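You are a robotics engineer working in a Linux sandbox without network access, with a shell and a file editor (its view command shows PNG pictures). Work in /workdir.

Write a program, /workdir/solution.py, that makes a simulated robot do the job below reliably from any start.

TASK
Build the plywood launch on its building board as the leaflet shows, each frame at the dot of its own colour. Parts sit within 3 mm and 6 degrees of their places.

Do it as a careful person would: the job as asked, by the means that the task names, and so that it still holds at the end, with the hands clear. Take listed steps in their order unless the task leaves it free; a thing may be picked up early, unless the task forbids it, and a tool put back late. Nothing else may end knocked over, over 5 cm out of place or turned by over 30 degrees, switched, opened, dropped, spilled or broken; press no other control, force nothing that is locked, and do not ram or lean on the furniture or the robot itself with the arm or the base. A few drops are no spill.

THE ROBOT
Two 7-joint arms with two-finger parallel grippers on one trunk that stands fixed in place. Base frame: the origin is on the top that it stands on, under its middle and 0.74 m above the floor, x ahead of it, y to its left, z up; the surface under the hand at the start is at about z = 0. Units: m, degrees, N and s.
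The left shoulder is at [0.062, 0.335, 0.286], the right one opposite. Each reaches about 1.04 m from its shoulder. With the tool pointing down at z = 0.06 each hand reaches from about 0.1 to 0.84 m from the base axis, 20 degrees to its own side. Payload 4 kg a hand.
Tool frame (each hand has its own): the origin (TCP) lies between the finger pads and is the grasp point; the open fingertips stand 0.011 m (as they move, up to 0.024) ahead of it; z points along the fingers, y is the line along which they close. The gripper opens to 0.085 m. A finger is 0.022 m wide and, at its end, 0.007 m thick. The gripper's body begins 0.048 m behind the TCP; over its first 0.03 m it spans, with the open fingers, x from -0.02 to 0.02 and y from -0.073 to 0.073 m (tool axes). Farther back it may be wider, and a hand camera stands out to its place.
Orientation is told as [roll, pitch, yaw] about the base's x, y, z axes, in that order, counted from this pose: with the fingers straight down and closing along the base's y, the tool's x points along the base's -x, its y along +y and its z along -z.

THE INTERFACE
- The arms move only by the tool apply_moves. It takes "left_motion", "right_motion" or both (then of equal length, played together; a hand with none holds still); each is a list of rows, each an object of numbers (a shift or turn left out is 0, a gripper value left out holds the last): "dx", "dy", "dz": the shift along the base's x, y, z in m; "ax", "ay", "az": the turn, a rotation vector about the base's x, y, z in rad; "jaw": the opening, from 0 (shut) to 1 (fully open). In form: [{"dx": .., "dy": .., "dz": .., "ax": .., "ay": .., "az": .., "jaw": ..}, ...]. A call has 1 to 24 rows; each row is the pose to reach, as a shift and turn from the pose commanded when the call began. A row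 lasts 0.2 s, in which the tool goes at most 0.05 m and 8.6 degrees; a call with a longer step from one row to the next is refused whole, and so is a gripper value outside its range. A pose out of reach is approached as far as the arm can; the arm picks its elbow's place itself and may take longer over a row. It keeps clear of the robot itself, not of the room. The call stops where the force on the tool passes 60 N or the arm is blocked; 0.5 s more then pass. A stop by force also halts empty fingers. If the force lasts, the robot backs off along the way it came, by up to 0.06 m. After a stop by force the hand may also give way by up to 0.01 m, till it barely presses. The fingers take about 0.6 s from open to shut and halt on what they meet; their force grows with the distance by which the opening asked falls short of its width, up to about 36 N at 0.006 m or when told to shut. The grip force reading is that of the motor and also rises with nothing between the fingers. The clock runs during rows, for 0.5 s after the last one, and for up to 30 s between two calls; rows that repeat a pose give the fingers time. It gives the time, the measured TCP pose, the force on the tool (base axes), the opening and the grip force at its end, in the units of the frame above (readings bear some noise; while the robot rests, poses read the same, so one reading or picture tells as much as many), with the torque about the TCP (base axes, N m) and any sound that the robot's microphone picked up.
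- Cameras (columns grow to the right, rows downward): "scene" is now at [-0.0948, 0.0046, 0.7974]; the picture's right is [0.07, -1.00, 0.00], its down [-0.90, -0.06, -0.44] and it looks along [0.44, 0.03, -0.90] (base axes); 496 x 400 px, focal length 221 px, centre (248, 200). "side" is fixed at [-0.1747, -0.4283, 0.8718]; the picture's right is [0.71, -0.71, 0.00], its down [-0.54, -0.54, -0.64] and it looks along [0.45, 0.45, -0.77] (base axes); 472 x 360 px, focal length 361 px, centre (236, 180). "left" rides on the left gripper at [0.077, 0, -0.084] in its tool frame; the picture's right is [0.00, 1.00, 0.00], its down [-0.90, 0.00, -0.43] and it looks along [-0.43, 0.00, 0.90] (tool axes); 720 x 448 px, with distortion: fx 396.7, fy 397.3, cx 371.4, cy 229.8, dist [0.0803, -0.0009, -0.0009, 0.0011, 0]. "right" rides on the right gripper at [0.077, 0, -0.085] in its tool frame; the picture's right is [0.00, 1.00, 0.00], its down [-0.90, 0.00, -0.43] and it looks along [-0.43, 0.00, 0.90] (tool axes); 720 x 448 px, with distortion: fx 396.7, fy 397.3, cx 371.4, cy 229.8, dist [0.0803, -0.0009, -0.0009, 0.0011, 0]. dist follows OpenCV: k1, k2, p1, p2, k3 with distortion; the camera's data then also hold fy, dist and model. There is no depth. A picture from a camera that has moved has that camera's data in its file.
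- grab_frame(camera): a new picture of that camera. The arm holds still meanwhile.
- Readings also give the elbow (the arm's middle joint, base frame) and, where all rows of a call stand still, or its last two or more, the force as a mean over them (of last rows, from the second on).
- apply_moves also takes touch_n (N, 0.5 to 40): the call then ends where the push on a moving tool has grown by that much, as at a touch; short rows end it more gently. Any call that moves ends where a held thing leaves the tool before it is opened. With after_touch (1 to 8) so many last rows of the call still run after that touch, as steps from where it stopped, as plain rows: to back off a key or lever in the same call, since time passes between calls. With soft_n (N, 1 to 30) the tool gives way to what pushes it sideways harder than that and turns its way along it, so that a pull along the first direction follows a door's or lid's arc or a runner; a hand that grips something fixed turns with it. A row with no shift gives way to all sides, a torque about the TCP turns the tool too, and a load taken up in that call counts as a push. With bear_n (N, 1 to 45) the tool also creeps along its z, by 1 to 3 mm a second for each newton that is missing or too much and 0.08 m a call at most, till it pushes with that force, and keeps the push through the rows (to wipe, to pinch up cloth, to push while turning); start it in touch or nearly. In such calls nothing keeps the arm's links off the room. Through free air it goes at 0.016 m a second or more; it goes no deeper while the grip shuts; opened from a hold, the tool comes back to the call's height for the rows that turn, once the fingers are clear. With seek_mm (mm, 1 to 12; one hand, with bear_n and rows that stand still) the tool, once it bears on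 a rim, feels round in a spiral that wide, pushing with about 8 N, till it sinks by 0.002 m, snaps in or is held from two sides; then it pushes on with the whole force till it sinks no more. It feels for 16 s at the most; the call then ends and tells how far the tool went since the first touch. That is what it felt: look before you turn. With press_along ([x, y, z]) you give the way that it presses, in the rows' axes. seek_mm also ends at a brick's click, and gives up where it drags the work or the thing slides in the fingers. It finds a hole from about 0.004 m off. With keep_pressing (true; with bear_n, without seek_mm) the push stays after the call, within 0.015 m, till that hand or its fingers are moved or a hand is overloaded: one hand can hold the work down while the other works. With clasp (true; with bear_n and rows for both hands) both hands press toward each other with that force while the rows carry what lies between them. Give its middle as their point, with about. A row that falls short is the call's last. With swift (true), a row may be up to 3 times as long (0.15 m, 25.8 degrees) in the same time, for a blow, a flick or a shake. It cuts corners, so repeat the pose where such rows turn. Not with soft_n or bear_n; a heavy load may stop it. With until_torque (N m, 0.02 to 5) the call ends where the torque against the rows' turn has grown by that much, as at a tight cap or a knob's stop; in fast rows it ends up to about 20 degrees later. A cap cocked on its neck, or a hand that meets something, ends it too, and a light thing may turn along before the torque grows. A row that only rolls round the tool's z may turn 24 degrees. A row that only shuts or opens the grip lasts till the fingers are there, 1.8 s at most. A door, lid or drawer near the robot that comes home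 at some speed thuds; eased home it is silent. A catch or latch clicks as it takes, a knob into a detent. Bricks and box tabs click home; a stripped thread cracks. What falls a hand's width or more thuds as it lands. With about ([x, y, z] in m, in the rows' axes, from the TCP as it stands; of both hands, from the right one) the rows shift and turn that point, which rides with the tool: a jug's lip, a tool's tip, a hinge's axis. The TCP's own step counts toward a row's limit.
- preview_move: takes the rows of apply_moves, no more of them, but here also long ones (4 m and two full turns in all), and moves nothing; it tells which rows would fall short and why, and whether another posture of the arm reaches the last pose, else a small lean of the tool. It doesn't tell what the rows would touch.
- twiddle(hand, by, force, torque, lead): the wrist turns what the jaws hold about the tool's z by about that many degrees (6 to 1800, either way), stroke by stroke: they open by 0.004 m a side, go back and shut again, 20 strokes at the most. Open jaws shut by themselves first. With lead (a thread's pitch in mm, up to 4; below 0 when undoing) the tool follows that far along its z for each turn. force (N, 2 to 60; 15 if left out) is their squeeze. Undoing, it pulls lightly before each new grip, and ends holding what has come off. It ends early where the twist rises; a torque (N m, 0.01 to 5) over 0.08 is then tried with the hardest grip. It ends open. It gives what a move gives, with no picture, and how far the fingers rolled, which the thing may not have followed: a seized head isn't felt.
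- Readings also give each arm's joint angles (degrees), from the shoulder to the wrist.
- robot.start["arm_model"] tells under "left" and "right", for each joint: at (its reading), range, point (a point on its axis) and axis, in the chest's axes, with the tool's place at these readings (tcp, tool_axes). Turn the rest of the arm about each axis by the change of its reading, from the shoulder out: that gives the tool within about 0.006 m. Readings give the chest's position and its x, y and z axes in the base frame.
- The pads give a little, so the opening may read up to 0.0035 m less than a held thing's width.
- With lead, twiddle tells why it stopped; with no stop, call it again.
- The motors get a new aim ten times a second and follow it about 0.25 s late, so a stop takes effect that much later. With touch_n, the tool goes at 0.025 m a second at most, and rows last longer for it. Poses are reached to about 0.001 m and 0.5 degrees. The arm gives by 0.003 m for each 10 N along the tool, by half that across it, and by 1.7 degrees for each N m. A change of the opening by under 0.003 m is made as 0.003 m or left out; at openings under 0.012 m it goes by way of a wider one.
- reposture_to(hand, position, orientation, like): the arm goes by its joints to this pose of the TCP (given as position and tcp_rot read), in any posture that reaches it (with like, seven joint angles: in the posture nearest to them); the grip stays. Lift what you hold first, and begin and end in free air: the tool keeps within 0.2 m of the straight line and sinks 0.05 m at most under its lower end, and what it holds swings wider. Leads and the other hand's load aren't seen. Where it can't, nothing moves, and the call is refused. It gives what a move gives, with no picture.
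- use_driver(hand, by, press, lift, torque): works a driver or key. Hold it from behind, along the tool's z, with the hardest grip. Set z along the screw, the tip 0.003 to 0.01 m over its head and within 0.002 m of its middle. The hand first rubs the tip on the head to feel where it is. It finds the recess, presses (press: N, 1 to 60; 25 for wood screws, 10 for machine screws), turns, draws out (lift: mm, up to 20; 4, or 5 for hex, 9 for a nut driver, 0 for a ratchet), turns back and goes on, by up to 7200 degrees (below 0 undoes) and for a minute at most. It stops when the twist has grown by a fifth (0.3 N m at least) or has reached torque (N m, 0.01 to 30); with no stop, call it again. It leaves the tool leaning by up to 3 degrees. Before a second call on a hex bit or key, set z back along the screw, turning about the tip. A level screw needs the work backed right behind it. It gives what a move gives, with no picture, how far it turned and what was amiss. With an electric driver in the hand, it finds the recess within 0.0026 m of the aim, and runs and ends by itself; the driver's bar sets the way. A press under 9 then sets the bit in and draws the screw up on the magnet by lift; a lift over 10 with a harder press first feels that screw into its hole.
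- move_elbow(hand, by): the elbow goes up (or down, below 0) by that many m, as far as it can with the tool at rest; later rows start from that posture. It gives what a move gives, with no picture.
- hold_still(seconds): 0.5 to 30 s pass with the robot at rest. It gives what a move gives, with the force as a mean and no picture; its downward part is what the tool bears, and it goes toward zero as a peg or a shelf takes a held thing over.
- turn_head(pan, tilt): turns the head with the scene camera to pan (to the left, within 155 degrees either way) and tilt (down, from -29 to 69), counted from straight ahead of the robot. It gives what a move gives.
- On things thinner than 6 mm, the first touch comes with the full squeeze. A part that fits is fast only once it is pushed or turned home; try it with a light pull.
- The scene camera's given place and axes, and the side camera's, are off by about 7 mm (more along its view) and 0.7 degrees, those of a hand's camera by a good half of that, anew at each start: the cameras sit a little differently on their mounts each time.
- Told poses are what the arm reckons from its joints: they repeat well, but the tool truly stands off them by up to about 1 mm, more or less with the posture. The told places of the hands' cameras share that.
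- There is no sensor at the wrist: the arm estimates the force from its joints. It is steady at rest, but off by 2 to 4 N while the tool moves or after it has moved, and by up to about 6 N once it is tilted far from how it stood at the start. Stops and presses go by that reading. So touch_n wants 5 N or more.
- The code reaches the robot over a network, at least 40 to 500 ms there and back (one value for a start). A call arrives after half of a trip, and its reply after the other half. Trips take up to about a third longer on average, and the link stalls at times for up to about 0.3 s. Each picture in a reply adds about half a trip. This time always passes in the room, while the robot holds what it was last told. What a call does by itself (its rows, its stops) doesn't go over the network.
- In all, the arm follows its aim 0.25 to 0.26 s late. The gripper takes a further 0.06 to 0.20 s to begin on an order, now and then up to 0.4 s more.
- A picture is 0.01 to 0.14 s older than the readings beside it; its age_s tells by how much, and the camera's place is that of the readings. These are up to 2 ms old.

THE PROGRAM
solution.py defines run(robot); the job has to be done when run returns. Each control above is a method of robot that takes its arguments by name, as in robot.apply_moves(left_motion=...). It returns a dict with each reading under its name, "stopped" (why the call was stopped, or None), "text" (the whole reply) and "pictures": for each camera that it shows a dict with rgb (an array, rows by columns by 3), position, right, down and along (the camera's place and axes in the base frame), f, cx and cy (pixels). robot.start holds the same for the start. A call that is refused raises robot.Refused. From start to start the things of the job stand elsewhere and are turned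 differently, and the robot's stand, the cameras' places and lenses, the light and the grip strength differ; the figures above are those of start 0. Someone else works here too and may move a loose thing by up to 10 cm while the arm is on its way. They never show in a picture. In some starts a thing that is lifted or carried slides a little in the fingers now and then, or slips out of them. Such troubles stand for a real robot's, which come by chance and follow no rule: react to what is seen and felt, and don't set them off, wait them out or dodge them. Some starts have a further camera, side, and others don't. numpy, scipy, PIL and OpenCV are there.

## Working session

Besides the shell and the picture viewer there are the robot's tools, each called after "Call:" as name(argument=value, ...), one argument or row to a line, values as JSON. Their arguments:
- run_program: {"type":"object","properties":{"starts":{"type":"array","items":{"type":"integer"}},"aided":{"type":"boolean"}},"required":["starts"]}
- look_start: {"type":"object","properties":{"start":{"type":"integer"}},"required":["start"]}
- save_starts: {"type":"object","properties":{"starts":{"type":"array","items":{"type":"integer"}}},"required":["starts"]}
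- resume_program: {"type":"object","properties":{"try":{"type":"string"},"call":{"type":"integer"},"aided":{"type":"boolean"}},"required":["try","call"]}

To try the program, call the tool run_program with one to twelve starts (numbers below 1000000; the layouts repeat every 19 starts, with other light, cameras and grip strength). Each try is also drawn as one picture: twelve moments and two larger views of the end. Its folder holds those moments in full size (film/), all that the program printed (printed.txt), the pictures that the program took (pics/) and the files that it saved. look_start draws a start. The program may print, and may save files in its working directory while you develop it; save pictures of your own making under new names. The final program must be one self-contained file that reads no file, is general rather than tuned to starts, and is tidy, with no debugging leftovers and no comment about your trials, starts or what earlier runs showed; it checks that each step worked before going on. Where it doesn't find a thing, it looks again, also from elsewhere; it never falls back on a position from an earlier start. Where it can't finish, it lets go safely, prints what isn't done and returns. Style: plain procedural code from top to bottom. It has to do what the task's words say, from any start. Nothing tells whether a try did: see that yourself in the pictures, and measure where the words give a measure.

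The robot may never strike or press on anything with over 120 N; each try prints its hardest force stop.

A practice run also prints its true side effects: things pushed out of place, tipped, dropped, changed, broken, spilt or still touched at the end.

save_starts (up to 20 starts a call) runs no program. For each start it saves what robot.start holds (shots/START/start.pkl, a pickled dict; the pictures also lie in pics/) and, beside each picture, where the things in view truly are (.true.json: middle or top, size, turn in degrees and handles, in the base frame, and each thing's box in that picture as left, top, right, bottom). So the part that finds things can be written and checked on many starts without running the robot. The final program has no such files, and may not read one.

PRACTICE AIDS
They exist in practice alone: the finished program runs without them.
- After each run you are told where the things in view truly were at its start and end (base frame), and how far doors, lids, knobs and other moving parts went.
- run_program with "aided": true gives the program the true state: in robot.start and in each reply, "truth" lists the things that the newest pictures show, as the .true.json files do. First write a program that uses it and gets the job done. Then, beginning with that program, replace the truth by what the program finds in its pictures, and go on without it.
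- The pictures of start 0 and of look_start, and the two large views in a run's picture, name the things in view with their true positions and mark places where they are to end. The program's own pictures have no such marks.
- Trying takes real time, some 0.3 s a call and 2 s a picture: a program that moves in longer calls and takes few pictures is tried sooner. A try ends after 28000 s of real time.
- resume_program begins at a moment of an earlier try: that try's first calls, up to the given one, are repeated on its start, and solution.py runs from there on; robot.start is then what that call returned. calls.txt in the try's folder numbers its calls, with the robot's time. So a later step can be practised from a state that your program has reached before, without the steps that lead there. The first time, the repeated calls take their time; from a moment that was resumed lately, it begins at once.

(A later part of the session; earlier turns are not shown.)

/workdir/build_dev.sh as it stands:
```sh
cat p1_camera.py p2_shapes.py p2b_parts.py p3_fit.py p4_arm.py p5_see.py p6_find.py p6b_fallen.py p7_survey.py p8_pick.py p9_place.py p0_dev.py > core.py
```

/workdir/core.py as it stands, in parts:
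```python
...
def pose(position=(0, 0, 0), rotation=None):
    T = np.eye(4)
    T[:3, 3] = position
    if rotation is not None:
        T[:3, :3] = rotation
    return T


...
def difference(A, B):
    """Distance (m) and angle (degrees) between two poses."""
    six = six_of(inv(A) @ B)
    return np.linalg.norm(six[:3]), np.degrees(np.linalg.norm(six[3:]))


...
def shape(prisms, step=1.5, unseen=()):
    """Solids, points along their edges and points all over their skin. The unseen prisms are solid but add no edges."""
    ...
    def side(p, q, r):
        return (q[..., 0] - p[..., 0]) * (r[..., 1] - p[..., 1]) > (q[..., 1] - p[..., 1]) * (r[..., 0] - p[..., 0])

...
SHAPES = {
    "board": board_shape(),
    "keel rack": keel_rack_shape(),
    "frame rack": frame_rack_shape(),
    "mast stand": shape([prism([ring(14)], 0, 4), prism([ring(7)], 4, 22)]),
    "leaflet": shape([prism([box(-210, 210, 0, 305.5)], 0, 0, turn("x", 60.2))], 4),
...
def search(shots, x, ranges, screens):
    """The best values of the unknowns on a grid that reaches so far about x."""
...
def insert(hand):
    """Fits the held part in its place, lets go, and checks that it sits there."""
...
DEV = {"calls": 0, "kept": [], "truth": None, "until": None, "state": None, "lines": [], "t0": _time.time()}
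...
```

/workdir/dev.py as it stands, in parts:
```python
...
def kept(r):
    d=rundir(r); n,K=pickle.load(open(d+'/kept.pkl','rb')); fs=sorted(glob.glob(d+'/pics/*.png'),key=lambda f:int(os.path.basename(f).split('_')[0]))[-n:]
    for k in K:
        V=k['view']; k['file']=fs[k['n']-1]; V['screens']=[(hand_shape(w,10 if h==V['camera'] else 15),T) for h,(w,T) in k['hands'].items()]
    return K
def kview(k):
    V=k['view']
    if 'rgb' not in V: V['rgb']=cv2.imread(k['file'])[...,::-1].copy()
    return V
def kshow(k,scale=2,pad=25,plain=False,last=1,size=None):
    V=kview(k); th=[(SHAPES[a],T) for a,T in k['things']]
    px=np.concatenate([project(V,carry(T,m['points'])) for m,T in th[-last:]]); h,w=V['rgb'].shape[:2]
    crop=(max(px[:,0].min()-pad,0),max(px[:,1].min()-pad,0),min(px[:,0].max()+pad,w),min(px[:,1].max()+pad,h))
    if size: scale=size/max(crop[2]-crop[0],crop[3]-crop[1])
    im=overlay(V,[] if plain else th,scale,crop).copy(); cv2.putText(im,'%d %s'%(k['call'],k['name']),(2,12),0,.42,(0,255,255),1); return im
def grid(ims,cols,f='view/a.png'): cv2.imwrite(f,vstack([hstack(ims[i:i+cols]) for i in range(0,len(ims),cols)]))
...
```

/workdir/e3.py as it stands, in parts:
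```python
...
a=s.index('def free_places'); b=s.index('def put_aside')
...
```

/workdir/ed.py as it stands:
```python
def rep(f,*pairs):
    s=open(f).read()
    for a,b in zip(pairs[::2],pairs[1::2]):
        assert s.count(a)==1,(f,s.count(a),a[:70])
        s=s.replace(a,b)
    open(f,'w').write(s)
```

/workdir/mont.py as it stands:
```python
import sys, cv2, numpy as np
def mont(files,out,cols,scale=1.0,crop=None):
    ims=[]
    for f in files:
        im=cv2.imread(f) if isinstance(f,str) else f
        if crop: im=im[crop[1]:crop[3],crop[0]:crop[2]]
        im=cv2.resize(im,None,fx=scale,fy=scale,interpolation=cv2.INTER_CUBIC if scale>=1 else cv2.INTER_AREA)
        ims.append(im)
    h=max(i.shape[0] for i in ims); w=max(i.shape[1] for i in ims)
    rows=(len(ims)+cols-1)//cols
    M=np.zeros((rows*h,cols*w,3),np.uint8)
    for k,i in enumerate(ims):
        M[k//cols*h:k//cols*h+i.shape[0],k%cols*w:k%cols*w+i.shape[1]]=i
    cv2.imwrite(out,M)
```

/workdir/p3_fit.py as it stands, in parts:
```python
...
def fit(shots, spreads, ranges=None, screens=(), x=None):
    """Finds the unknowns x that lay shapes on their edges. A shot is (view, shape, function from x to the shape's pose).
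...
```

```bash
cd /workdir && grep -n "=== part" runs/030_start195/notes.txt | head -20; awk '/=== part 9 /,/=== part 11 /' runs/030_start195/notes.txt | cut -c1-200 | grep -v "  view" | head -90
```

```text
20:  26   72 === part 0 keel call 26 real 159
42:  61  150 === part 1 red frame call 61 real 201
64:  96  226 === part 2 orange frame call 96 real 255
86: 130  276 === part 3 yellow frame call 130 real 294
127: 234  504 === part 4 green frame call 234 real 540
172: 335  730 === part 5 blue frame call 335 real 745
194: 372  787 === part 6 purple frame call 372 real 788
228: 423  861 === part 7 saddle call 423 real 869
254: 464  918 === part 8 saddle call 464 real 916
276: 499  966 === part 9 stringer call 499 real 951
302: 539 1020 === part 10 stringer call 539 real 992
347: 647 1272 === part 11 aft deck call 647 real 1237
 499  966 === part 9 stringer call 499 real 951
 499  966 grip stringer right cost 1.0 [-25.0 0.0 31.0 | 0.0 0.0 180.0] w 4.0 20.0
 503  976 close stringer 0.95 [2.1 -0.9 -0.0 | 0.0 -0.0 0.4] 
 505  978 close stringer 0.98 [-0.0 -0.1 0.1 | 0.0 -0.0 0.0] 
 508  982 down None [-0.4 0.2 0.1 | 0.1 0.2 0.0] [-0.4, -0.6, -0.7]
 509  984 shut 0.004 26.2 [-0.6, -0.5, -0.2]
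 514  991 watch [99.6 104.8 247.3 | -0.0 -20.0 -90.0] 5.6
 517  994   held [-0.3  0.   0.1  2.3 -0.3  1. ] 0.75 583 
 523  999   held [ 1.1 -0.2 -0.2  9.8 -0.2  1. ] 0.72 531 
 523  999  miss [ 0.7  0.5 18.1 13.8  5.7 -4.8]
 528 1003   held [ 0.8  0.6 -0.4 11.6  2.2  0.2] 0.72 506 
 528 1003  miss [ 0.3 -0.9 18.6  6.2  0.  -4.9]
 532 1010  in stopped in row 11  [0.7 0.0 2.1 | 0.2 -0.3 0.1] [0.0, 0.0, 0.9]
 534 1010   held [ 0.2  0.2 -0.2  7.9 12.6 -3.2] 0.75 480 
 534 1010  gap 2.6
 538 1016  done stringer [-0.9 0.3 2.3 | 0.1 -1.2 180.0] 0.81 
 539 1020 === part 10 stringer call 539 real 992
 539 1020 grip stringer right cost 4.7 [-75.0 0.0 31.0 | 0.0 0.0 0.0] w 4.0 12.0
 542 1032 close stringer 0.99 [1.3 -0.3 0.1 | 0.0 0.0 0.1] 
 544 1034 close stringer 0.99 [-0.1 -0.2 0.2 | 0.0 0.0 -0.0] 
 548 1039 down None [0.5 -0.5 -0.4 | -0.0 0.4 -0.1] [-0.3, 0.2, -1.6]
 549 1040 shut 0.004 26.2 [0.4, -0.4, -0.9]
 553 1046 LEFT stopped (right hand): the held thing left the tool; the commanded pose is now the measured one
 554 1048 LOST None 0.0 [319.7 -119.0 173.6 | -179.9 0.2 -90.4]
 555 1049 then None 0.0
 555 1049 TROUBLE the stringer slipped out of the fingers
 566 1090 fallen stringer 0.92 [96.8 93.8 2.3 | -90.0 -0.1 179.5] borne 2.57
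 566 1090 dump 5
 577 1139 closer stringer True 0.86 [96.6 93.6 1.6 | -90.0 -0.1 179.3] borne 2.28 
 577 1139 dump 6
 577 1139 grip stringer left cost 38.1 [102.8 -24.1 10.0 | -90.0 0.0 -150.0] w 10.0 13.2
 582 1172 close stringer 0.97 [-0.7 -0.6 1.3 | 0.0 0.2 -0.0] 
 584 1174 close stringer 0.98 [0.7 -0.5 -0.1 | 0.0 0.0 -0.1] 
 586 1177 down None [0.1 -0.1 0.1 | -0.1 -0.0 0.4] [1.5, 2.4, 0.2]
 587 1178 shut 0.01 30.0 [1.6, 2.4, 0.2]
 587 1178 way out [0.0 0.0 0.0 | 0.0 0.0 0.0]
 590 1181 meet 0.8 [-25.0 0.0 31.0 | 0.0 0.0 0.0] 0.004 [314.7 5.4 145.4 | -48.2 -28.9 -93.5] [ 70.  25.  -2. 105. -19.  15. 107.] [-35.  37.   3.  96. -27.  97.  31.]
 605 1208   held [-0.2 -0.2  1.7  9.1 19.7 -2.7] 0.88 739 
 608 1210   held [ 0.1 -0.1  0.  -2.1 -0.2  0.9] 0.89 528 
 610 1214 down None [-0.1 -0.1 0.1 | -0.0 0.0 0.2] [-2.1, 0.8, 0.8]
 611 1215 shut 0.004 26.0 [-1.7, 0.7, 0.5]
 622 1241 watch [99.8 149.6 247.9 | -0.0 -20.0 -90.0] 5.7
 625 1245   held [  2.2  -0.3   1.2 -12.2  31.9   1.1] 0.81 539 
 631 1250   held [ -0.1   0.1  -0.1 -16.4   0.2   1.6] 0.79 563 
 631 1250  miss [-0.1  1.  17.9 17.7  7.4  6.8]
 636 1254   held [ 0.3  0.3  0.  -1.9 -1.3 -0.2] 0.75 562 
 636 1254  miss [-0.1 -0.6 18.   0.5  0.7 -2.3]
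 640 1261  in None [0.3 -0.2 -0.1 | 0.0 0.1 -0.0] [-0.5, -0.1, 7.1]
 642 1261   held [ 1.  -0.1  0.3 -0.6 -6.3  4.2] 0.66 525 
 642 1261  gap -0.2
 646 1267  done stringer [0.4 0.4 -0.1 | -0.1 0.1 179.9] 0.76 
 647 1272 === part 11 aft deck call 647 real 1237
```

```bash
cd /workdir && awk '/=== part 2 /,/=== part 4 /' runs/030_start180/notes.txt | cut -c1-200 | grep -v "  view" | head -70
```

```text
 136  271 === part 2 orange frame call 136 real 285
 136  271 grip orange frame left cost 0.3 [0.0 0.0 70.0 | 0.0 0.0 90.0] w 4.0 20.0
 139  275 close orange frame 0.84 [0.5 -0.5 0.2 | 0.0 -0.0 -0.0] 
 141  276 close orange frame 0.79 [-0.0 0.1 0.2 | 0.0 0.0 -0.0] 
 144  280 down None [0.3 -0.2 -0.3 | -0.4 0.1 -0.0] [-0.1, 0.8, 0.9]
 145  281 shut 0.0039 34.4 [-0.2, 0.7, 1.2]
 150  290 DROP orange frame 2.00 [74.4 -129.2 73.8 | 5.4 0.4 -167.4]
 151  291 LOST None 0.016 [65.9 82.0 143.8 | 179.6 5.3 12.7]
 152  293 then None 0.016
 152  293 TROUBLE the orange frame slipped out of the fingers
 166  350 fallen orange frame 0.73 [89.2 -239.9 68.5 | -180.0 0.2 -172.6] borne 0.35
 166  350 dump 1
 168  383 TROUBLE the left arm has no clear way
 173  396 TROUBLE the left arm has no clear way
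 189  442 fallen orange frame 0.82 [90.7 -240.7 64.5 | -179.9 -0.1 -172.1] borne 0.44
 189  442 dump 2
 199  494 TROUBLE the right arm has no clear way
 203  504 closer orange frame True 0.91 [91.2 -241.0 60.6 | 180.0 0.0 7.2] borne 0.67 
 203  504 dump 3
 203  504 grip orange frame left cost 14.3 [0.0 51.1 18.6 | -180.0 30.0 -90.0] w 4.0 20.0
 206  538 TROUBLE the left arm has no clear way
 206  538 grip orange frame right cost 14.3 [0.0 51.1 18.6 | -180.0 30.0 -90.0] w 4.0 20.0
 207  554 TROUBLE the right arm has no clear way
 207  554 grip orange frame right cost 14.5 [0.0 51.1 18.6 | 180.0 -30.0 90.0] w 4.0 20.0
 207  554 shove orange frame right [48.0 -165.3 24.3 | 0.0 0.0 29.7] [  9. -16.  -0.]
 212  598   touched None [-0.2 0.1 -0.1 | -0.1 -0.1 -0.1] [0.8, 2.3, -0.6]
 213  600   slid None [0.5 -0.6 -0.5 | -0.1 -0.1 -0.1] [2.4, 1.6, -1.7]
 215  602 TROUBLE the orange frame lay badly, so room was made about it
 230  646 fallen orange frame 0.85 [90.7 -240.8 60.7 | 180.0 -0.0 -172.9] borne 0.63
 230  646 dump 4
 232  666 TROUBLE the left arm has no clear way
 242  694 closer orange frame True 0.82 [90.0 -241.6 62.2 | -180.0 -0.1 7.4] borne 0.58 
 242  694 dump 5
 242  694 NEIGHBOUR stringer False 0.26
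 255  744 fallen stringer 0.91 [68.4 -105.4 4.0 | -90.0 -0.1 -0.6] borne 2.25
 255  744 dump 6
 268  807 closer stringer True 0.97 [68.2 -105.6 3.3 | -94.0 0.2 -0.7] borne 2.24 
 268  807 dump 7
 268  807 grip orange frame right cost 14.4 [0.0 51.1 18.6 | 180.0 -30.0 90.0] w 4.0 20.0
 274  853 close orange frame 0.92 [0.9 -0.1 -0.0 | 0.0 -0.0 0.0] 
 276  854 close orange frame 0.96 [-0.2 -0.3 -0.1 | 0.1 -0.1 -0.0] 
 280  859 down None [-0.5 0.1 0.5 | 0.0 -0.0 -0.1] [0.4, 1.0, -1.5]
 281  861 shut 0.0039 34.1 [0.5, 0.9, -1.9]
 281  861 way out [0.0 0.0 0.0 | 0.0 0.0 0.0]
 284  864 meet 0.2 [0.0 0.0 70.0 | 0.0 0.0 90.0] 0.004 [296.7 208.1 151.8 | 76.3 5.7 -92.5] [-19.  41.  -0. 130. -73.  76.  -3.] [  5.  46.  12. 126. -85.  86.  -2.]
 285  871 TROUBLE the right arm has no clear way
 285  871 aside orange frame [-33.9 -224.9 74.3 | 150.0 0.0 180.0]
 285  871 TROUBLE the right arm has no clear way
 285  871 aside orange frame [-31.3 -227.3 74.3 | 150.0 0.0 180.0]
 285  871 TROUBLE the right arm has no clear way
 285  871 aside orange frame [-26.1 -218.6 74.3 | 150.0 0.0 180.0]
 285  871 TROUBLE the right arm has no clear way
 285  871 SKIP orange frame
 285  871 === part 3 yellow frame call 285 real 2363
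 285  871 aside orange frame [-30.3 -189.5 74.3 | 150.0 0.0 135.0]
 285  871 TROUBLE the right arm has no clear way
 285  871 aside orange frame [-4.1 -207.9 74.3 | 150.0 0.0 180.0]
 285  871 TROUBLE the right arm has no clear way
 285  871 aside orange frame [-35.1 -222.7 74.3 | 150.0 0.0 180.0]
 285  871 TROUBLE the right arm has no clear way
 285  871 aside orange frame [-9.2 -209.1 74.3 | 150.0 0.0 180.0]
 285  871 TROUBLE the right arm has no clear way
 285  871 aside orange frame [-13.0 -220.6 74.3 | 150.0 0.0 180.0]
 285  871 TROUBLE the right arm has no clear way
 285  871 aside orange frame [-34.6 -228.7 74.3 | 150.0 0.0 180.0]
 285  871 TROUBLE the right arm has no clear way
 285  871 aside orange frame [-18.0 -212.0 74.3 | 150.0 0.0 180.0]
 285  871 TROUBLE the right arm has no clear way
 285  871 aside orange frame [-25.3 -190.1 74.3 | 150.0 0.0 135.0]
 285  871 TROUBLE the right arm has no clear way
```

```bash
cd /workdir && grep " done\| gap\|  in " runs/030_start195/notes.txt | cut -c1-160 | head -60; grep -n "FITS = " -A16 p2b_parts.py | cut -c1-200; grep -n '"stringer"' p2b_parts.py | cut -c1-250; cat > /tmp/v.py <<'EOF'
import sys; sys.path.insert(0,'/workdir')
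from dev import *
K=kept('030_start195')
ks=[k for k in K if k['call'] in (534,538)]
print([(k['name'],k['call']) for k in ks])
grid([kshow(k,size=900,plain=True) for k in ks[2:]],1)
EOF
OMP_NUM_THREADS=1 python3 /tmp/v.py
```

```text
  54  140  in None [-0.7 -0.3 0.5 | 0.3 0.0 -0.1] [-1.8, -1.6, 7.5]
  56  140  gap 0.1
  60  145  done keel [-0.3 0.5 0.1 | 0.5 0.0 -0.0] 0.78 
  89  212  in None [0.4 0.2 -0.3 | 0.3 -0.1 0.1] [1.4, 0.2, 5.2]
  91  212  gap -0.1
  95  218  done red frame [-0.2 0.4 -0.1 | -0.0 0.2 0.1] 0.82 
 123  264  in None [-1.1 -0.4 -0.1 | -0.1 0.4 -0.1] [-0.6, 1.0, 8.3]
 125  264  gap -0.2
 129  269  done orange frame [0.6 0.4 -0.4 | -0.1 0.1 179.9] 0.85 
 227  490  in None [0.6 -0.3 -0.2 | -0.3 -0.1 -0.3] [-1.4, -1.7, 7.2]
 229  490  gap -0.1
 233  495  done yellow frame [0.1 0.1 -0.4 | -0.1 0.1 179.6] 0.82 
 328  716  in stopped in row 21  [0.3 -0.3 -0.3 | -0.1 0.1 -0.0] [0.4, -0.1, 0.9]
 330  716  gap -0.3
 334  721  done green frame [0.0 0.4 -0.4 | -0.2 -0.1 179.8] 0.77 
 365  776  in None [-0.4 -0.3 0.6 | -0.2 -0.3 0.3] [0.2, 2.5, 6.9]
 367  776  gap -0.3
 371  781  done blue frame [0.2 -0.0 -0.2 | 0.0 0.6 -179.9] 0.87 
 401  832  in stopped in row 16  [-0.9 -0.5 14.3 | -0.2 0.2 0.1] [-0.1, 0.9, -0.4]
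 403  832  gap 14.9
 416  850  in None [-0.0 0.1 -0.4 | -0.0 0.2 -0.1] [1.0, 1.5, 5.3]
 418  850  gap -0.0
 422  856  done purple frame [0.0 0.6 -0.2 | -0.3 0.1 -179.9] 0.79 
 457  906  in None [0.4 -0.3 -0.2 | -0.3 0.0 -0.1] [0.0, 1.4, 7.4]
 459  906  gap -0.1
 463  912  done saddle [0.4 0.3 -0.4 | -0.0 0.4 -179.7] 0.85 
 492  954  in None [0.1 0.5 -0.3 | 0.1 -0.4 0.0] [0.4, 1.8, 5.6]
 494  954  gap -0.4
 498  960  done saddle [0.4 0.3 -0.4 | -0.0 -1.1 0.2] 0.92 
 532 1010  in stopped in row 11  [0.7 0.0 2.1 | 0.2 -0.3 0.1] [0.0, 0.0, 0.9]
 534 1010  gap 2.6
 538 1016  done stringer [-0.9 0.3 2.3 | 0.1 -1.2 180.0] 0.81 
 640 1261  in None [0.3 -0.2 -0.1 | 0.0 0.1 -0.0] [-0.5, -0.1, 7.1]
 642 1261  gap -0.2
 646 1267  done stringer [0.4 0.4 -0.1 | -0.1 0.1 179.9] 0.76 
 677 1321  in stopped in row 6 ( [-0.8 0.1 2.2 | -0.3 0.2 -0.1] [-0.2, -1.6, 0.3]
 679 1321  gap 3.0
 692 1337  in stopped in row 7 ( [-0.7 -0.2 2.1 | -0.4 0.5 -0.0] [0.7, 0.0, 0.6]
 694 1337  gap 3.0
 707 1354  in None [-0.8 -0.4 1.8 | -0.0 0.6 -0.0] [-1.6, 0.1, 8.1]
 709 1354  gap 2.6
 722 1370  in stopped in row 7 ( [-1.0 -0.0 2.1 | -0.3 0.3 0.1] [0.7, -0.7, 0.8]
 724 1370  gap 3.0
 837 1740  in stopped in row 7 ( [-1.6 -0.2 2.9 | -0.3 0.8 0.1] [-0.4, 0.1, 1.1]
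 839 1740  gap 2.7
 852 1756  in stopped in row 6 ( [-0.8 0.4 2.0 | 0.0 0.3 0.3] [-0.2, -0.4, 1.4]
 854 1756  gap 2.8
 867 1771  in stopped in row 6 ( [-1.3 -0.4 2.9 | 0.1 0.1 0.1] [0.1, -0.4, 1.2]
 869 1771  gap 3.2
 887 1791  in stopped in row 6 ( [-1.8 -0.8 2.8 | -0.0 0.5 0.2] [0.0, -0.5, 2.0]
 889 1791  gap 3.0
 964 1983  in stopped in row 7 ( [-0.2 0.1 2.7 | -0.3 0.4 -0.0] [-0.3, -0.5, 0.9]
 966 1983  gap 2.9
 984 2003  in stopped in row 7 ( [-1.2 0.2 2.8 | -0.3 0.3 -0.1] [0.0, -0.8, 1.6]
 986 2003  gap 2.8
 999 2018  in stopped in row 6 ( [-0.9 0.1 2.5 | -0.3 0.4 -0.1] [0.4, 0.1, 1.1]
1001 2018  gap 2.8
1019 2038  in stopped in row 6 ( [-0.7 -0.7 2.9 | -0.3 0.4 -0.1] [-0.5, 0.1, 0.6]
1021 2038  gap 3.1
1094 2276  in stopped in row 6 ( [-1.1 0.4 2.8 | -0.5 0.5 0.1] [0.4, -0.8, 2.0]
99:FITS = {
100-    "keel": (360, 15, 15, None), **{colour + " frame": (180, 36, 36, None) for colour in STATIONS},
101-    "saddle": (180, 47, 14, None), "stringer": (180, 15, 15, None), "aft deck": (360, 7, 7, None), "fore deck": (360, 7, 7, None),
102-    "funnel": (0, 14, 14, "aft deck"), "wheelhouse": (360, 14, 14, "fore deck"), "roof": (180, 7, 7, "wheelhouse"),
103-    "bollard": (0, 12, 12, "aft deck"), "mast": (0, 12, 12, "roof"),
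104-}
105-
106-# Where a part is gripped: the place of the fingertips (mm), the closing line's turn from y (None: any),
107-# the part's width there (mm), and a cost for the less handy grips.
108-GRIPS = {
109-    "keel": [(-13, 0, 22, 0, 4, 0), (37, 0, 22, 0, 4, 1), (-63, 0, 22, 0, 4, 2)],
110-    **{colour + " frame": [(0, 0, 46, 90, 4, 0), (0, 0, 55, 90, 4, 0.8), (0, 14, 48, 90, 4, 1.5), (0, -14, 48, 90, 4, 1.5)] for colour in STATIONS},
111-    "saddle": [(0, 0, 8, 0, 23.8, 0), (0, 0, 15, 0, 23.8, 1), (0, 0, 15, 90, 39.8, 1)],
112-    "stringer": [(x, 0, 7, 0, 4, abs(x) / 40) for x in (25, -25, 0, 50, -50, 75, -75)],
113-    "aft deck": [(10.5, 0, 6.5, 0, 31.8, 0), (10.5, 0, 6.5, 90, 45.8, 0.5)],
114-    "fore deck": [(-18.5, 0, 6.5, 0, 37.2, 0), (-18.5, 0, 6.5, 90, 43.2, 0.5)],
115-    "wheelhouse": [(0, 0, 22, 0, 44, 0), (0, 0, 22, 90, 50, 0.3)],
77:    "stringer": shape([along_y([mirrored([(103, 5), (105.5, 0), (113, 0), (113, 15)])], -2, 2)]),
93:         + [("saddle", 75, 0, 34), ("saddle", 125, 0, 34), ("stringer", 100, -22, 59), ("stringer", 100, 22, 59),
101:    "saddle": (180, 47, 14, None), "stringer": (180, 15, 15, None), "aft deck": (360, 7, 7, None), "fore deck": (360, 7, 7, None),
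112:    "stringer": [(x, 0, 7, 0, 4, abs(x) / 40) for x in (25, -25, 0, 50, -50, 75, -75)],
128:    "stringer": [("y", -2, 2), ("z", 5, 15)],
[('held stringer', 534), ('held stringer', 534), ('done stringer', 538), ('done stringer', 538)]
```

View /workdir/view/a.png

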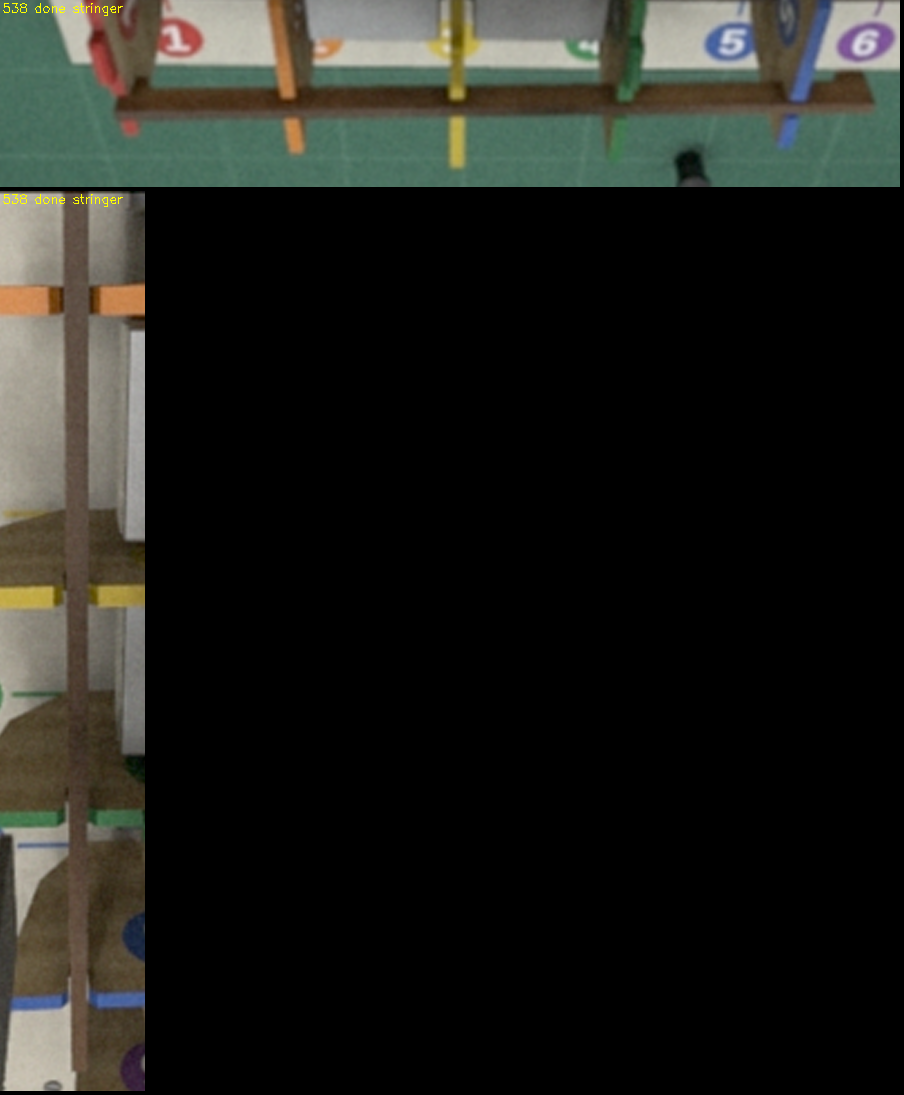

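```bash
cd /workdir && cat p3_fit.py; cat > /tmp/v.py <<'EOF'
import sys; sys.path.insert(0,'/workdir')
from dev import *
K=kept('030_start195')
ks=[k for k in K if 500<k['call']<535]
print([(k['name'],k['call'],k['view']['camera']) for k in ks])
ims=[kshow(k,size=700,pad=40) for k in ks if k['call'] in (503,505) or (k['view']['camera']=='left')]
ims=[np.ascontiguousarray(np.rot90(i)) if i.shape[0]>i.shape[1] else i for i in ims]
grid(ims,2)
EOF
OMP_NUM_THREADS=1 python3 /tmp/v.py
```

```text
# ---------------------------------------------------------------- fitting shapes to the edges in pictures

def edges_in_view(view, model, T, screens):
    """The numbers of a shape's edge points that the view shows, their pixels and the directions across them."""
    eye = view["pose"][:3, 3]
    points = carry(T, model["points"])
    sight = carry(inv(T), eye) - model["points"]
    outline = (model["sides"][0] * sight).sum(1) * (model["sides"][1] * sight).sum(1) <= 0
    pixels = project(view, points)
    along = project(view, carry(T, model["points"] + MM * model["tangents"])) - pixels
    seen = np.flatnonzero(outline & in_picture(view, pixels, 5) & (np.linalg.norm(along, axis=1) * np.linalg.norm(sight, axis=1) > 0.2 * MM * view["K"][0, 0]))
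    seen = seen[~hidden(eye, points[seen], [(model, T)] + view["screens"] + list(screens))]
    return seen, pixels[seen], unit(along[seen])[:, ::-1] * [1, -1]


def slopes(view):
    if "slopes" not in view:
        smooth = cv2.GaussianBlur(np.sqrt(view["rgb"].astype(np.float32) + 8) * 20, (0, 0), 0.7)
        view["slopes"] = [cv2.Scharr(smooth, -1, dx, 1 - dx, scale=1 / 32) for dx in (1, 0)]
    return view["slopes"]


def edge_strength(view, pixels, across, offsets):
    """How strong an edge, lying as expected, is at each offset across each pixel."""
    along = across[:, ::-1] * [1, -1]
    line = pixels[:, None] + offsets[:, None] * across[:, None]
    gx, gy = [sum(sample(slope, line + k * along[:, None]) for k in (-1.5, 0, 1.5)) / 3 for slope in slopes(view)]
    normal = np.linalg.norm(gx * across[:, :1, None] + gy * across[:, 1:, None], axis=2)
    askew = np.linalg.norm(gx * along[:, :1, None] + gy * along[:, 1:, None], axis=2)
    return np.maximum(normal - askew, 0)


def linearise(shots, x, offsets, screens, most):
    """Edge strengths across all seen points, and how far (pixels) each point moves across its edge with each unknown."""
    strengths, rates = [np.zeros((0, len(offsets)))], [np.zeros((0, len(x)))]
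    for view, model, place in shots:
        seen, pixels, across = edges_in_view(view, model, place(x), screens)
        keep = np.unique(np.linspace(0, len(seen) - 1, min(len(seen), most)).astype(int))
        if len(keep):
            points, pixels, across = model["points"][seen[keep]], pixels[keep], across[keep]
            strengths.append(edge_strength(view, pixels, across, offsets))
            rates.append(np.stack([((project(view, carry(place(x + d), points)) - pixels) * across).sum(1) / 1e-5
                                   for d in 1e-5 * np.eye(len(x))], 1))
    return np.concatenate(strengths), np.concatenate(rates)


def search(shots, x, ranges, screens):
    """The best values of the unknowns on a grid that reaches so far about x."""
    offsets = np.arange(-80.0, 81.0)
    strength, rates = linearise(shots, x, offsets, screens, 500 // len(shots))
    if len(rates) < 10:
        return x
    sweeps = np.percentile(abs(rates), 85, axis=0) * ranges
    step = 1.0
    while np.prod(2 * np.ceil(sweeps / step) + 1) > 30000:
        step *= 1.15
    axes = [np.linspace(-r, r, 2 * int(n) + 1) if n else [0.0] for r, n in zip(ranges, np.ceil(sweeps / step))]
    grid = np.stack(np.meshgrid(*axes), -1).reshape(-1, len(x))
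    merit = cv2.dilate((strength / (strength + 6)).astype(np.float32), np.ones((1, 2 * int(step / 2) + 1)))
    merit = cv2.GaussianBlur(merit, (7, 1), 0.4 * step)
    merit[:, [0, -1]] = 0
    total = np.zeros(len(grid))
    for row, rate in zip(merit, rates):
        total += row[np.clip(grid @ rate + 80.5, 0, 160).astype(int)]
    return x + grid[np.argmax(total * (1 - 0.03 * ((grid / np.maximum(ranges, 1e-9)) ** 2).sum(1)))]


def fit(shots, spreads, ranges=None, screens=(), x=None):
    """Finds the unknowns x that lay shapes on their edges. A shot is (view, shape, function from x to the shape's pose).

    Returns x, the share of the seen edge points that lie on an edge, and their number."""
    spreads = np.array(spreads, float)
    x = np.zeros(len(spreads)) if x is None else x
    if ranges is not None:
        for part in (1, 0.3):
            x = search(shots, x, np.array(ranges, float) * part, screens)
    offsets = np.arange(-4, 4.01, 0.25)
    for reach in (2.0, 1.3, 1.0, 0.8):
        strength, rates = linearise(shots, x, offsets, screens, 700)
        if len(rates) < 10:
            return x, 0.0, len(rates)
        strength = cv2.GaussianBlur(strength, (7, 1), 1.3)
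        peak = (strength[:, 1:-1] >= strength[:, :-2]) & (strength[:, 1:-1] > strength[:, 2:])
        best = 1 + np.argmax(peak * np.sqrt(strength[:, 1:-1]) * np.exp(-0.5 * (offsets[1:-1] / reach) ** 2), 1)
        a, b, c = [strength[np.arange(len(best)), best + k] for k in (-1, 0, 1)]
        found = offsets[best] + 0.25 * np.clip((a - c) / np.minimum(2 * (a - 2 * b + c), -1e-6), -0.5, 0.5)
        trust = peak.any(1) * b ** 2 / (b ** 2 + 16)
        step = np.zeros(len(x))
        for _ in range(6):
            weight = trust / (1 + ((found - rates @ step) / (0.6 * reach)) ** 2)
            step = np.linalg.solve(rates.T @ (rates * weight[:, None]) + np.diag(spreads ** -2.0),
                                   rates.T @ (weight * found) - x / spreads ** 2)
        x = x + step
    return x, float(np.mean((abs(found - rates @ step) < 1.0) & (trust > 0.3))), len(rates)
[('close stringer', 503, 'right'), ('close stringer', 505, 'right'), ('held stringer', 517, 'left'), ('held stringer', 517, 'right'), ('held stringer', 523, 'left'), ('held stringer', 523, 'right'), ('held stringer', 528, 'left'), ('held stringer', 528, 'right'), ('held stringer', 534, 'left'), ('held stringer', 534, 'right')]
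```

View /workdir/view/a.png

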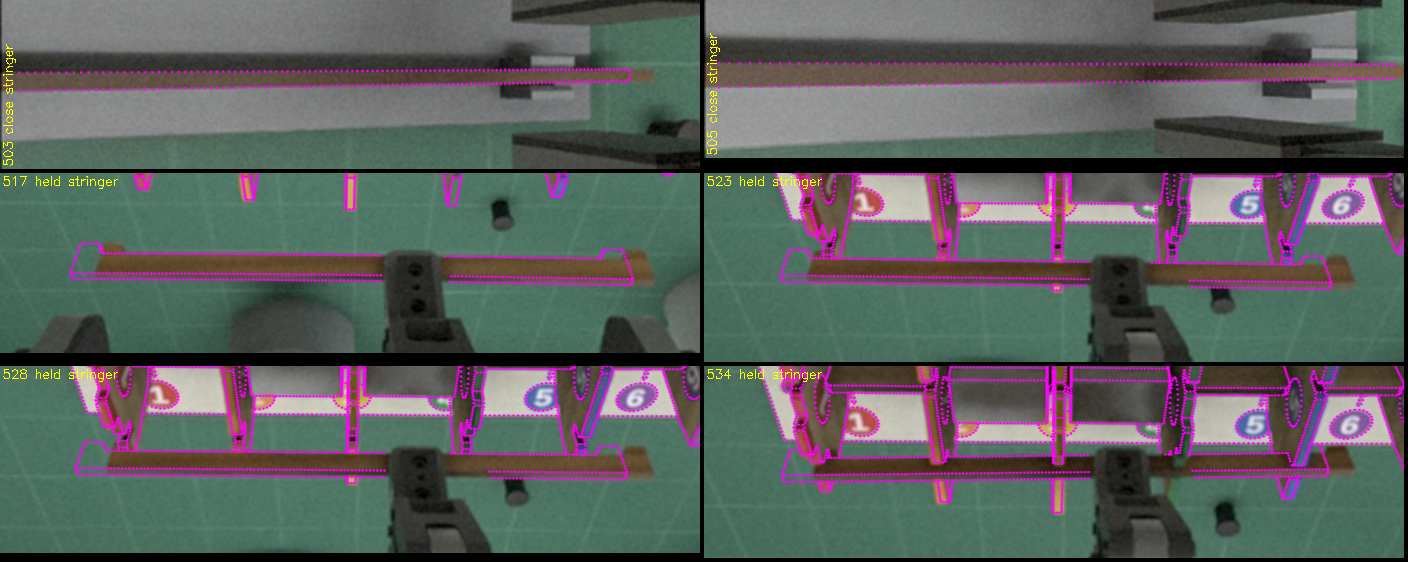

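```bash
cd /workdir && grep -n "^def shape" -A42 p2_shapes.py | cut -c1-200; grep -n "^def merged" -A14 p2_shapes.py | cut -c1-200; cat p6_find.py | sed -n '/^def settle/,/^def /p' | cut -c1-200; cat > t35.py <<'EOF'
import glob,re,collections,numpy as np
G=collections.defaultdict(list); D=collections.defaultdict(list)
for f in sorted(glob.glob('runs/0[12]*/notes.txt')+glob.glob('runs/03*/notes.txt')):
    if int(f[5:8])<18: continue
    gap=None
    for l in open(f):
        m=re.search(r' gap (-?[\d.]+)',l)
        if m: gap=float(m.group(1))
        m=re.search(r' done ([a-z ]+) \[(.*?)\] ([\d.]+)',l)
        if m:
            k=m.group(1).split()[-1] if 'frame' in m.group(1) else m.group(1); v=[float(x) for x in m.group(2).replace('|','').split()]
            G[k].append(gap); D[k].append(v[:5]+[float(m.group(3))])
for k in G:
    g=np.array(G[k]); d=np.array(D[k])
    print(k,len(g),'gap',np.round(np.sort(g)[[0,len(g)//2,-4,-3,-2,-1]],1),'z',np.round(np.sort(d[:,2])[[0,len(g)//2,-3,-2,-1]],1),'|x|',np.round(np.sort(abs(d[:,0]))[-3:],1),'|y|',np.round(np.sort(abs(d[:,1]))[-3:],1),'tilt',np.round(np.sort(np.hypot(d[:,3],d[:,4]))[-3:],1),'share',np.round(np.sort(d[:,5])[:3],2))
EOF
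python3 t35.py
```

```text
43:def shape(prisms, step=1.5, unseen=()):
44-    """Solids, points along their edges and points all over their skin. The unseen prisms are solid but add no edges."""
45-    rows, solids, skin = [], [], []
46-
47-    def add_edge(a, b, place, left=np.zeros(3), right=np.zeros(3)):
48-        count = max(1, int(round(length(b - a) / (step * MM))))
49-        points = carry(place, a + np.outer((np.arange(count) + 0.5) / count, b - a))
50-        rows.extend(np.c_[points, np.tile((np.array([unit(b - a), left, right]) @ place[:3, :3].T).ravel(), (count, 1))])
51-
52-    for item in prisms:
53-        z0, z1 = item["z"]
54-        for loop in item["loops"]:
55-            for before, here, after in zip(np.roll(loop, 1, 0), loop, np.roll(loop, -1, 0)):
56-                for z in sorted({z0, z1}):
57-                    add_edge(np.r_[here, z], np.r_[after, z], item["place"])
58-                if z1 > z0:
59-                    sides = [np.cross(unit(np.r_[d, 0]), UP) for d in (here - before, after - here)]
60-                    add_edge(np.r_[here, z0], np.r_[here, z1], item["place"], *(sides if sides[0] @ sides[1] > 0.9 else []))
61-    for item in list(prisms) + list(unseen):
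62-        if item["z"][1] > item["z"][0]:
63-            (z0, z1), corners = item["z"], np.concatenate(item["loops"])
64-            solids.append({"into": inv(item["place"]), "z": item["z"], "from": corners,
65-                           "to": np.concatenate([np.roll(loop, -1, 0) for loop in item["loops"]]),
66-                           "faces": [[lifted(item, dotted(loop, 0.04), z) for loop in item["loops"]] for z in (z0, z1)]})
67-            grid = np.stack(np.meshgrid(*map(np.arange, corners.min(0), corners.max(0), [0.006] * 2)), -1).reshape(-1, 2)
68-            skin += [lifted(item, grid[within(solids[-1], grid)], z) for z in (z0, z1)]
69-            skin += [lifted(item, dotted(loop, 0.004), z) for loop in item["loops"] for z in np.linspace(z0, z1, int((z1 - z0) / 0.005) + 2)]
70-    rows = np.array(rows).reshape(-1, 12)
71-    return {"points": rows[:, :3], "tangents": rows[:, 3:6], "sides": (rows[:, 6:9], rows[:, 9:]), "solids": solids,
72-            "skin": np.concatenate([rows[:, :3]] + skin)}
73-
74-
75-def middle_of(model):
76-    return (model["points"].min(0) + model["points"].max(0)) / 2
77-
78-
79-def merged(things):
80-    """One shape of several, given as (shape, pose)."""
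81-    def directions(pick):
82-        return np.concatenate([pick(model) @ T[:3, :3].T for model, T in things])
83-
84-    return {"points": np.concatenate([carry(T, model["points"]) for model, T in things]),
85-            "tangents": directions(lambda model: model["tangents"]),
79:def merged(things):
80-    """One shape of several, given as (shape, pose)."""
81-    def directions(pick):
82-        return np.concatenate([pick(model) @ T[:3, :3].T for model, T in things])
83-
84-    return {"points": np.concatenate([carry(T, model["points"]) for model, T in things]),
85-            "tangents": directions(lambda model: model["tangents"]),
86-            "sides": (directions(lambda model: model["sides"][0]), directions(lambda model: model["sides"][1])),
87-            "solids": [{**solid, "into": solid["into"] @ inv(T)} for model, T in things for solid in model["solids"]]}
88-
89-
90-def within(solid, flat):
91-    a, b = solid["from"], solid["to"]
92-    x, y = flat[:, :1], flat[:, 1:2]
93-    spans = (a[:, 1] > y) != (b[:, 1] > y)
def settle(kind, T, views, screens, ranges):
    """A resting thing's pose, fitted to its edges, and the share of them that the views show."""
    model = SHAPES[kind]
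    views = [view for view in views if len(edges_in_view(view, model, T, screens)[0]) > 20]
    if not views:
        return T, 0.0
    spreads = np.maximum(ranges, [0, 0, 0.0004, 0.003, 0.003, 1e-6])
    level = pose(T[:3, 3]) @ turn("z", heading(T))

    def place(x):
        return level @ nudge(x) @ inv(level) @ T

    x, share, _ = fit([(view, model, place) for view in views], spreads, ranges, screens)
    return place(x), share


def leeway(kind, first=False):
keel 53 gap [-0.2  0.1  0.3  0.3  0.3  0.4] z [-0.2  0.1  0.2  0.3  0.3] |x| [0.6 0.6 0.7] |y| [0.6 0.6 0.6] tilt [0.7 0.7 1. ] share [0.74 0.76 0.77]
frame 292 gap [-1.2  0.   0.9  1.2  1.3  1.8] z [-1.5 -0.1  0.4  0.5  0.6] |x| [1.1 1.1 1.2] |y| [0.7 0.9 1.4] tilt [0.9 1.1 1.4] share [0.48 0.6  0.64]
saddle 90 gap [-1.9 -0.4  0.4  0.5  1.1  1.3] z [-1.2 -0.4  0.   0.   0. ] |x| [1.8 1.8 1.9] |y| [0.6 0.6 0.7] tilt [2.1 3.3 4.5] share [0.79 0.8  0.8 ]
stringer 86 gap [-1.6 -0.4  1.6  2.   2.4  2.6] z [-0.8 -0.3  2.4  2.5  3.6] |x| [1.4 1.5 2.1] |y| [0.5 0.6 0.6] tilt [1.4 1.5 2. ] share [0.64 0.65 0.68]
aft deck 42 gap [-0.5  0.2  1.7  1.8  1.8  2. ] z [-0.4  0.2  2.6  2.6  2.7] |x| [0.9 1.4 1.8] |y| [0.8 1.  1.1] tilt [2.3 2.3 2.3] share [0.74 0.76 0.76]
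fore deck 36 gap [-0.5  0.2  1.1  1.2  1.5  1.7] z [0.  0.2 0.6 0.7 0.9] |x| [0.7 0.8 1.2] |y| [0.9 0.9 0.9] tilt [0.3 0.3 0.6] share [0.79 0.81 0.81]
funnel 34 gap [-0.6  0.4  0.7  0.8  0.9  1. ] z [-0.5  0.2  1.1  1.2  1.2] |x| [1.1 1.1 1.6] |y| [1.1 1.2 1.4] tilt [0.8 0.9 1. ] share [0.68 0.71 0.72]
wheelhouse 36 gap [-1.3  0.2  0.3  0.5  0.5  0.6] z [-0.7 -0.1  0.6  0.6  0.6] |x| [1.  1.2 1.4] |y| [0.9 1.  1. ] tilt [0.6 0.6 0.8] share [0.81 0.83 0.83]
roof 34 gap [-1.3 -0.2  0.5  0.5  0.7  1.2] z [-0.9  0.3  0.8  0.8  0.9] |x| [1.  1.  1.1] |y| [1.3 1.3 1.5] tilt [1.6 1.7 1.9] share [0.68 0.72 0.72]
bollard 66 gap [-1.6  0.9  1.7  1.7  1.8  1.8] z [-15.5   0.4   1.    1.3   1.5] |x| [0.9 1.  1. ] |y| [1.1 1.4 9.9] tilt [ 2.3  2.5 10. ] share [0.53 0.74 0.76]
mast 33 gap [-3.4 -1.6 -0.7 -0.7 -0.4 -0.3] z [-3.3 -0.7 -0.1  0.   0. ] |x| [1.2 1.2 1.5] |y| [1.4 1.5 1.7] tilt [1.9 2.2 2.3] share [0.58 0.76 0.76]
```

```bash
cd /workdir && grep -H " done stringer\| done aft deck\| done saddle" runs/01[89]*/notes.txt runs/0[23]*/notes.txt | awk '{split($0,a,"["); split(a[2],b," "); gsub(/\]/,"",b[7]); if (b[3]>1.0 || b[5]^2+b[6]^2>4) print}' | cut -c1-170
cat > /tmp/e.py <<'EOF'
import sys; sys.path.insert(0,'/workdir')
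from ed import rep
open('p3_fit.py','a').write('''

def fit_ends(model, T, views, screens, far):
    """A part's pose, shifted so far at most along its length if its ends fit clearly better there: its long edges fit anywhere."""
    axis = np.eye(3)[np.argmax(np.ptp(model["points"], axis=0))]
    across = abs(model["tangents"] @ axis) < 0.9
    ends = {**model, "points": model["points"][across], "tangents": model["tangents"][across], "sides": [side[across] for side in model["sides"]]}
    shots = [(view, ends, lambda x: T @ pose(x[0] * axis)) for view in views]
    (_, here, _), (x, there, _) = [fit(shots, [far], ranges, screens) for ranges in (None, [far])]
    DEV["ends"] = (here, there, x[0] * 1e3, _)  # DEV
    return T @ pose(x[0] * axis) if there > max(here + 0.15, 0.4) else T
''')
EOF
python3 /tmp/e.py; sh build_dev.sh
cat > t36.py <<'EOF'
import sys
from dev import *
from multiprocessing import Pool
def job(d):
    try: K=kept(d[5:])
    except Exception as e: return []
    groups={}
    for k in K:
        if k['name'].split()[0] in ('held','done') and any(a in k['name'] for a in sys.argv[1].split(',')): groups.setdefault((k['call'],k['name']),[]).append(k)
    out=[]
    for (call,name),kk in groups.items():
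        kk=kk[-2:]; views=[kview(k) for k in kk]; kind,T=kk[0]['things'][-1]; others=[(SHAPES[a],P) for a,P in kk[0]['things'][:-1]]
        fit_ends(SHAPES[kind],T,views,others,0.025); e=DEV['ends']
        T2=fit_ends(SHAPES[kind],T@pose(np.eye(3)[np.argmax(np.ptp(SHAPES[kind]["points"], axis=0))]*[.012,-.007,-.018][call%3]),views,others,0.025)
        out.append((d,call,name,*e,difference(T,T2)[0]*1e3))
        for V in views: V.pop('rgb'); V.pop('slopes',None)
    return out
if __name__=='__main__':
    ds=[d for r in sys.argv[2:] for d in sorted(glob.glob('runs/%s*'%r))]
    R=[r for o in Pool(os.cpu_count()).map(job,ds,1) for r in o]
    for kind in sorted({r[2] for r in R}):
        Q=[r for r in R if r[2]==kind]; a=np.array([r[3:] for r in Q])
        print(kind,len(Q),'here',np.round(np.percentile(a[:,0],[0,5,50]),2),'points',np.percentile(a[:,3],[0,50]),'unrecovered',int((a[:,4]>2.5).sum()))
    for r in R:
        if r[4]>r[3]+0.07 and abs(r[5])>1.5: print(r[0],r[1],r[2],'%.2f %.2f %.1f n=%d | %.1f'%r[3:])
EOF
nproc; time OMP_NUM_THREADS=1 python3 t36.py stringer 022 023 024 025 027 028 030
```

```text
runs/018_start59/notes.txt: 890 2444  done stringer [-0.1 -0.3 3.6 | 0.3 2.0 0.1] 0.94 true-est [1.0 -1.0 -4.6 | 0.1]
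runs/018_start59/notes.txt:1286 3895  done stringer [-0.0 -0.2 2.4 | -0.2 1.2 -0.0] 0.64 true-est [1.0 -0.8 -3.4 | 0.2]
runs/024_start97/notes.txt: 897 2907  done stringer [-1.2 0.6 2.5 | -0.0 -1.4 180.0] 0.87 true-est [-0.3 -4.0 -3.5 | -0.0]
runs/024_start98/notes.txt:1256 5050  done aft deck [-0.8 0.6 2.6 | -1.0 2.1 0.2] 0.78 true-est [0.3 -1.7 -3.6 | -0.3]
runs/024_start98/notes.txt:1475 5713  done aft deck [-1.8 0.5 2.6 | -0.9 2.1 -0.1] 0.76 true-est [0.5 -1.7 -3.7 | -0.1]
runs/024_start98/notes.txt:1673 6296  done aft deck [-1.4 0.3 2.7 | -0.9 2.1 -0.3] 0.77 true-est [-0.3 -1.3 -3.7 | 0.1]
runs/024_start98/notes.txt:1738 6534  done aft deck [-0.9 -0.1 2.6 | -1.0 1.9 -0.6] 0.78 true-est [0.0 -1.8 -3.6 | -0.5]
runs/024_start98/notes.txt:1825 6821  done aft deck [-0.7 0.3 2.4 | -1.1 1.9 -0.1] 0.78 true-est [0.6 -1.6 -3.5 | -0.0]
runs/025_start125/notes.txt: 396  817  done saddle [1.7 0.1 -0.6 | 0.2 -4.5 -1.0] 0.81 
runs/025_start126/notes.txt: 396  640  done saddle [1.6 0.6 -0.2 | 0.1 -3.3 0.6] 0.88 
runs/025_start128/notes.txt: 549 1067  done aft deck [0.8 0.3 1.3 | -0.0 0.5 -0.3] 0.8 
runs/025_start130/notes.txt: 339  634  done saddle [0.8 0.3 -0.8 | -0.0 2.1 179.2] 0.88 
runs/030_start195/notes.txt: 538 1016  done stringer [-0.9 0.3 2.3 | 0.1 -1.2 180.0] 0.81 
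2
done stringer 77 here [0.06 0.42 0.76] points [25. 40.] unrecovered 27
held stringer 296 here [0.   0.   0.89] points [ 0. 34.] unrecovered 80
runs/024_start104 846 held stringer 0.57 0.68 -2.1 n=25 | 2.1
runs/024_start104 849 held stringer 0.81 0.95 -3.3 n=22 | 3.3
runs/024_start104 1010 held stringer 0.38 0.67 -11.5 n=48 | 11.5
runs/024_start97 876 held stringer 0.15 1.00 -4.7 n=34 | 4.7
runs/024_start97 882 held stringer 0.00 1.00 -4.8 n=34 | 4.8
runs/024_start97 887 held stringer 0.18 1.00 -4.8 n=34 | 4.8
runs/024_start97 893 held stringer 0.04 0.90 -4.4 n=30 | 4.4
runs/024_start97 897 done stringer 0.06 0.85 -4.8 n=33 | 4.8
runs/024_start98 916 held stringer 0.11 0.28 8.5 n=32 | 7.0
runs/024_start98 919 held stringer 0.09 0.25 -16.5 n=20 | 7.0
runs/024_start98 937 held stringer 0.00 0.19 -10.8 n=36 | 7.0
runs/024_start98 949 held stringer 0.04 0.26 10.3 n=23 | 7.0
runs/024_start98 953 done stringer 0.26 0.38 -15.4 n=29 | 18.0
runs/025_start131 470 held stringer 0.16 0.69 3.8 n=51 | 3.8
runs/025_start131 487 held stringer 0.42 0.54 10.9 n=48 | 10.9
runs/030_start180 782 held stringer 0.29 0.38 -15.9 n=16 | 18.0
runs/030_start195 517 held stringer 0.14 0.86 -9.3 n=44 | 7.0
runs/030_start195 523 held stringer 0.12 0.92 -10.1 n=38 | 7.0
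runs/030_start195 528 held stringer 0.03 0.63 -11.1 n=38 | 11.1
runs/030_start195 534 held stringer 0.04 0.67 -11.4 n=33 | 11.4
runs/030_start195 538 done stringer 0.28 0.80 -12.4 n=50 | 12.4
real	2m33.059s
user	4m57.418s
sys	0m1.549s
```

```bash
cd /workdir && cat > /tmp/v.py <<'EOF'
import sys; sys.path.insert(0,'/workdir')
from dev import *
ims=[]
for r,calls in (('024_start104',(846,1010)),('024_start98',(916,953)),('025_start131',(470,487)),('030_start180',(782,))):
    K=kept(r)
    for c in calls:
        ks=[k for k in K if k['call']==c and 'stringer' in k['name']][-2:]
        for k in ks:
            i=kshow(k,size=620,pad=30); i=np.ascontiguousarray(np.rot90(i)) if i.shape[0]>i.shape[1] else i
            ims.append(i[:200] if i.shape[0]<260 else cv2.resize(i,None,fx=200/i.shape[0],fy=200/i.shape[0]))
grid(ims,2)
EOF
OMP_NUM_THREADS=1 python3 /tmp/v.py
```

```text
(no output)
```

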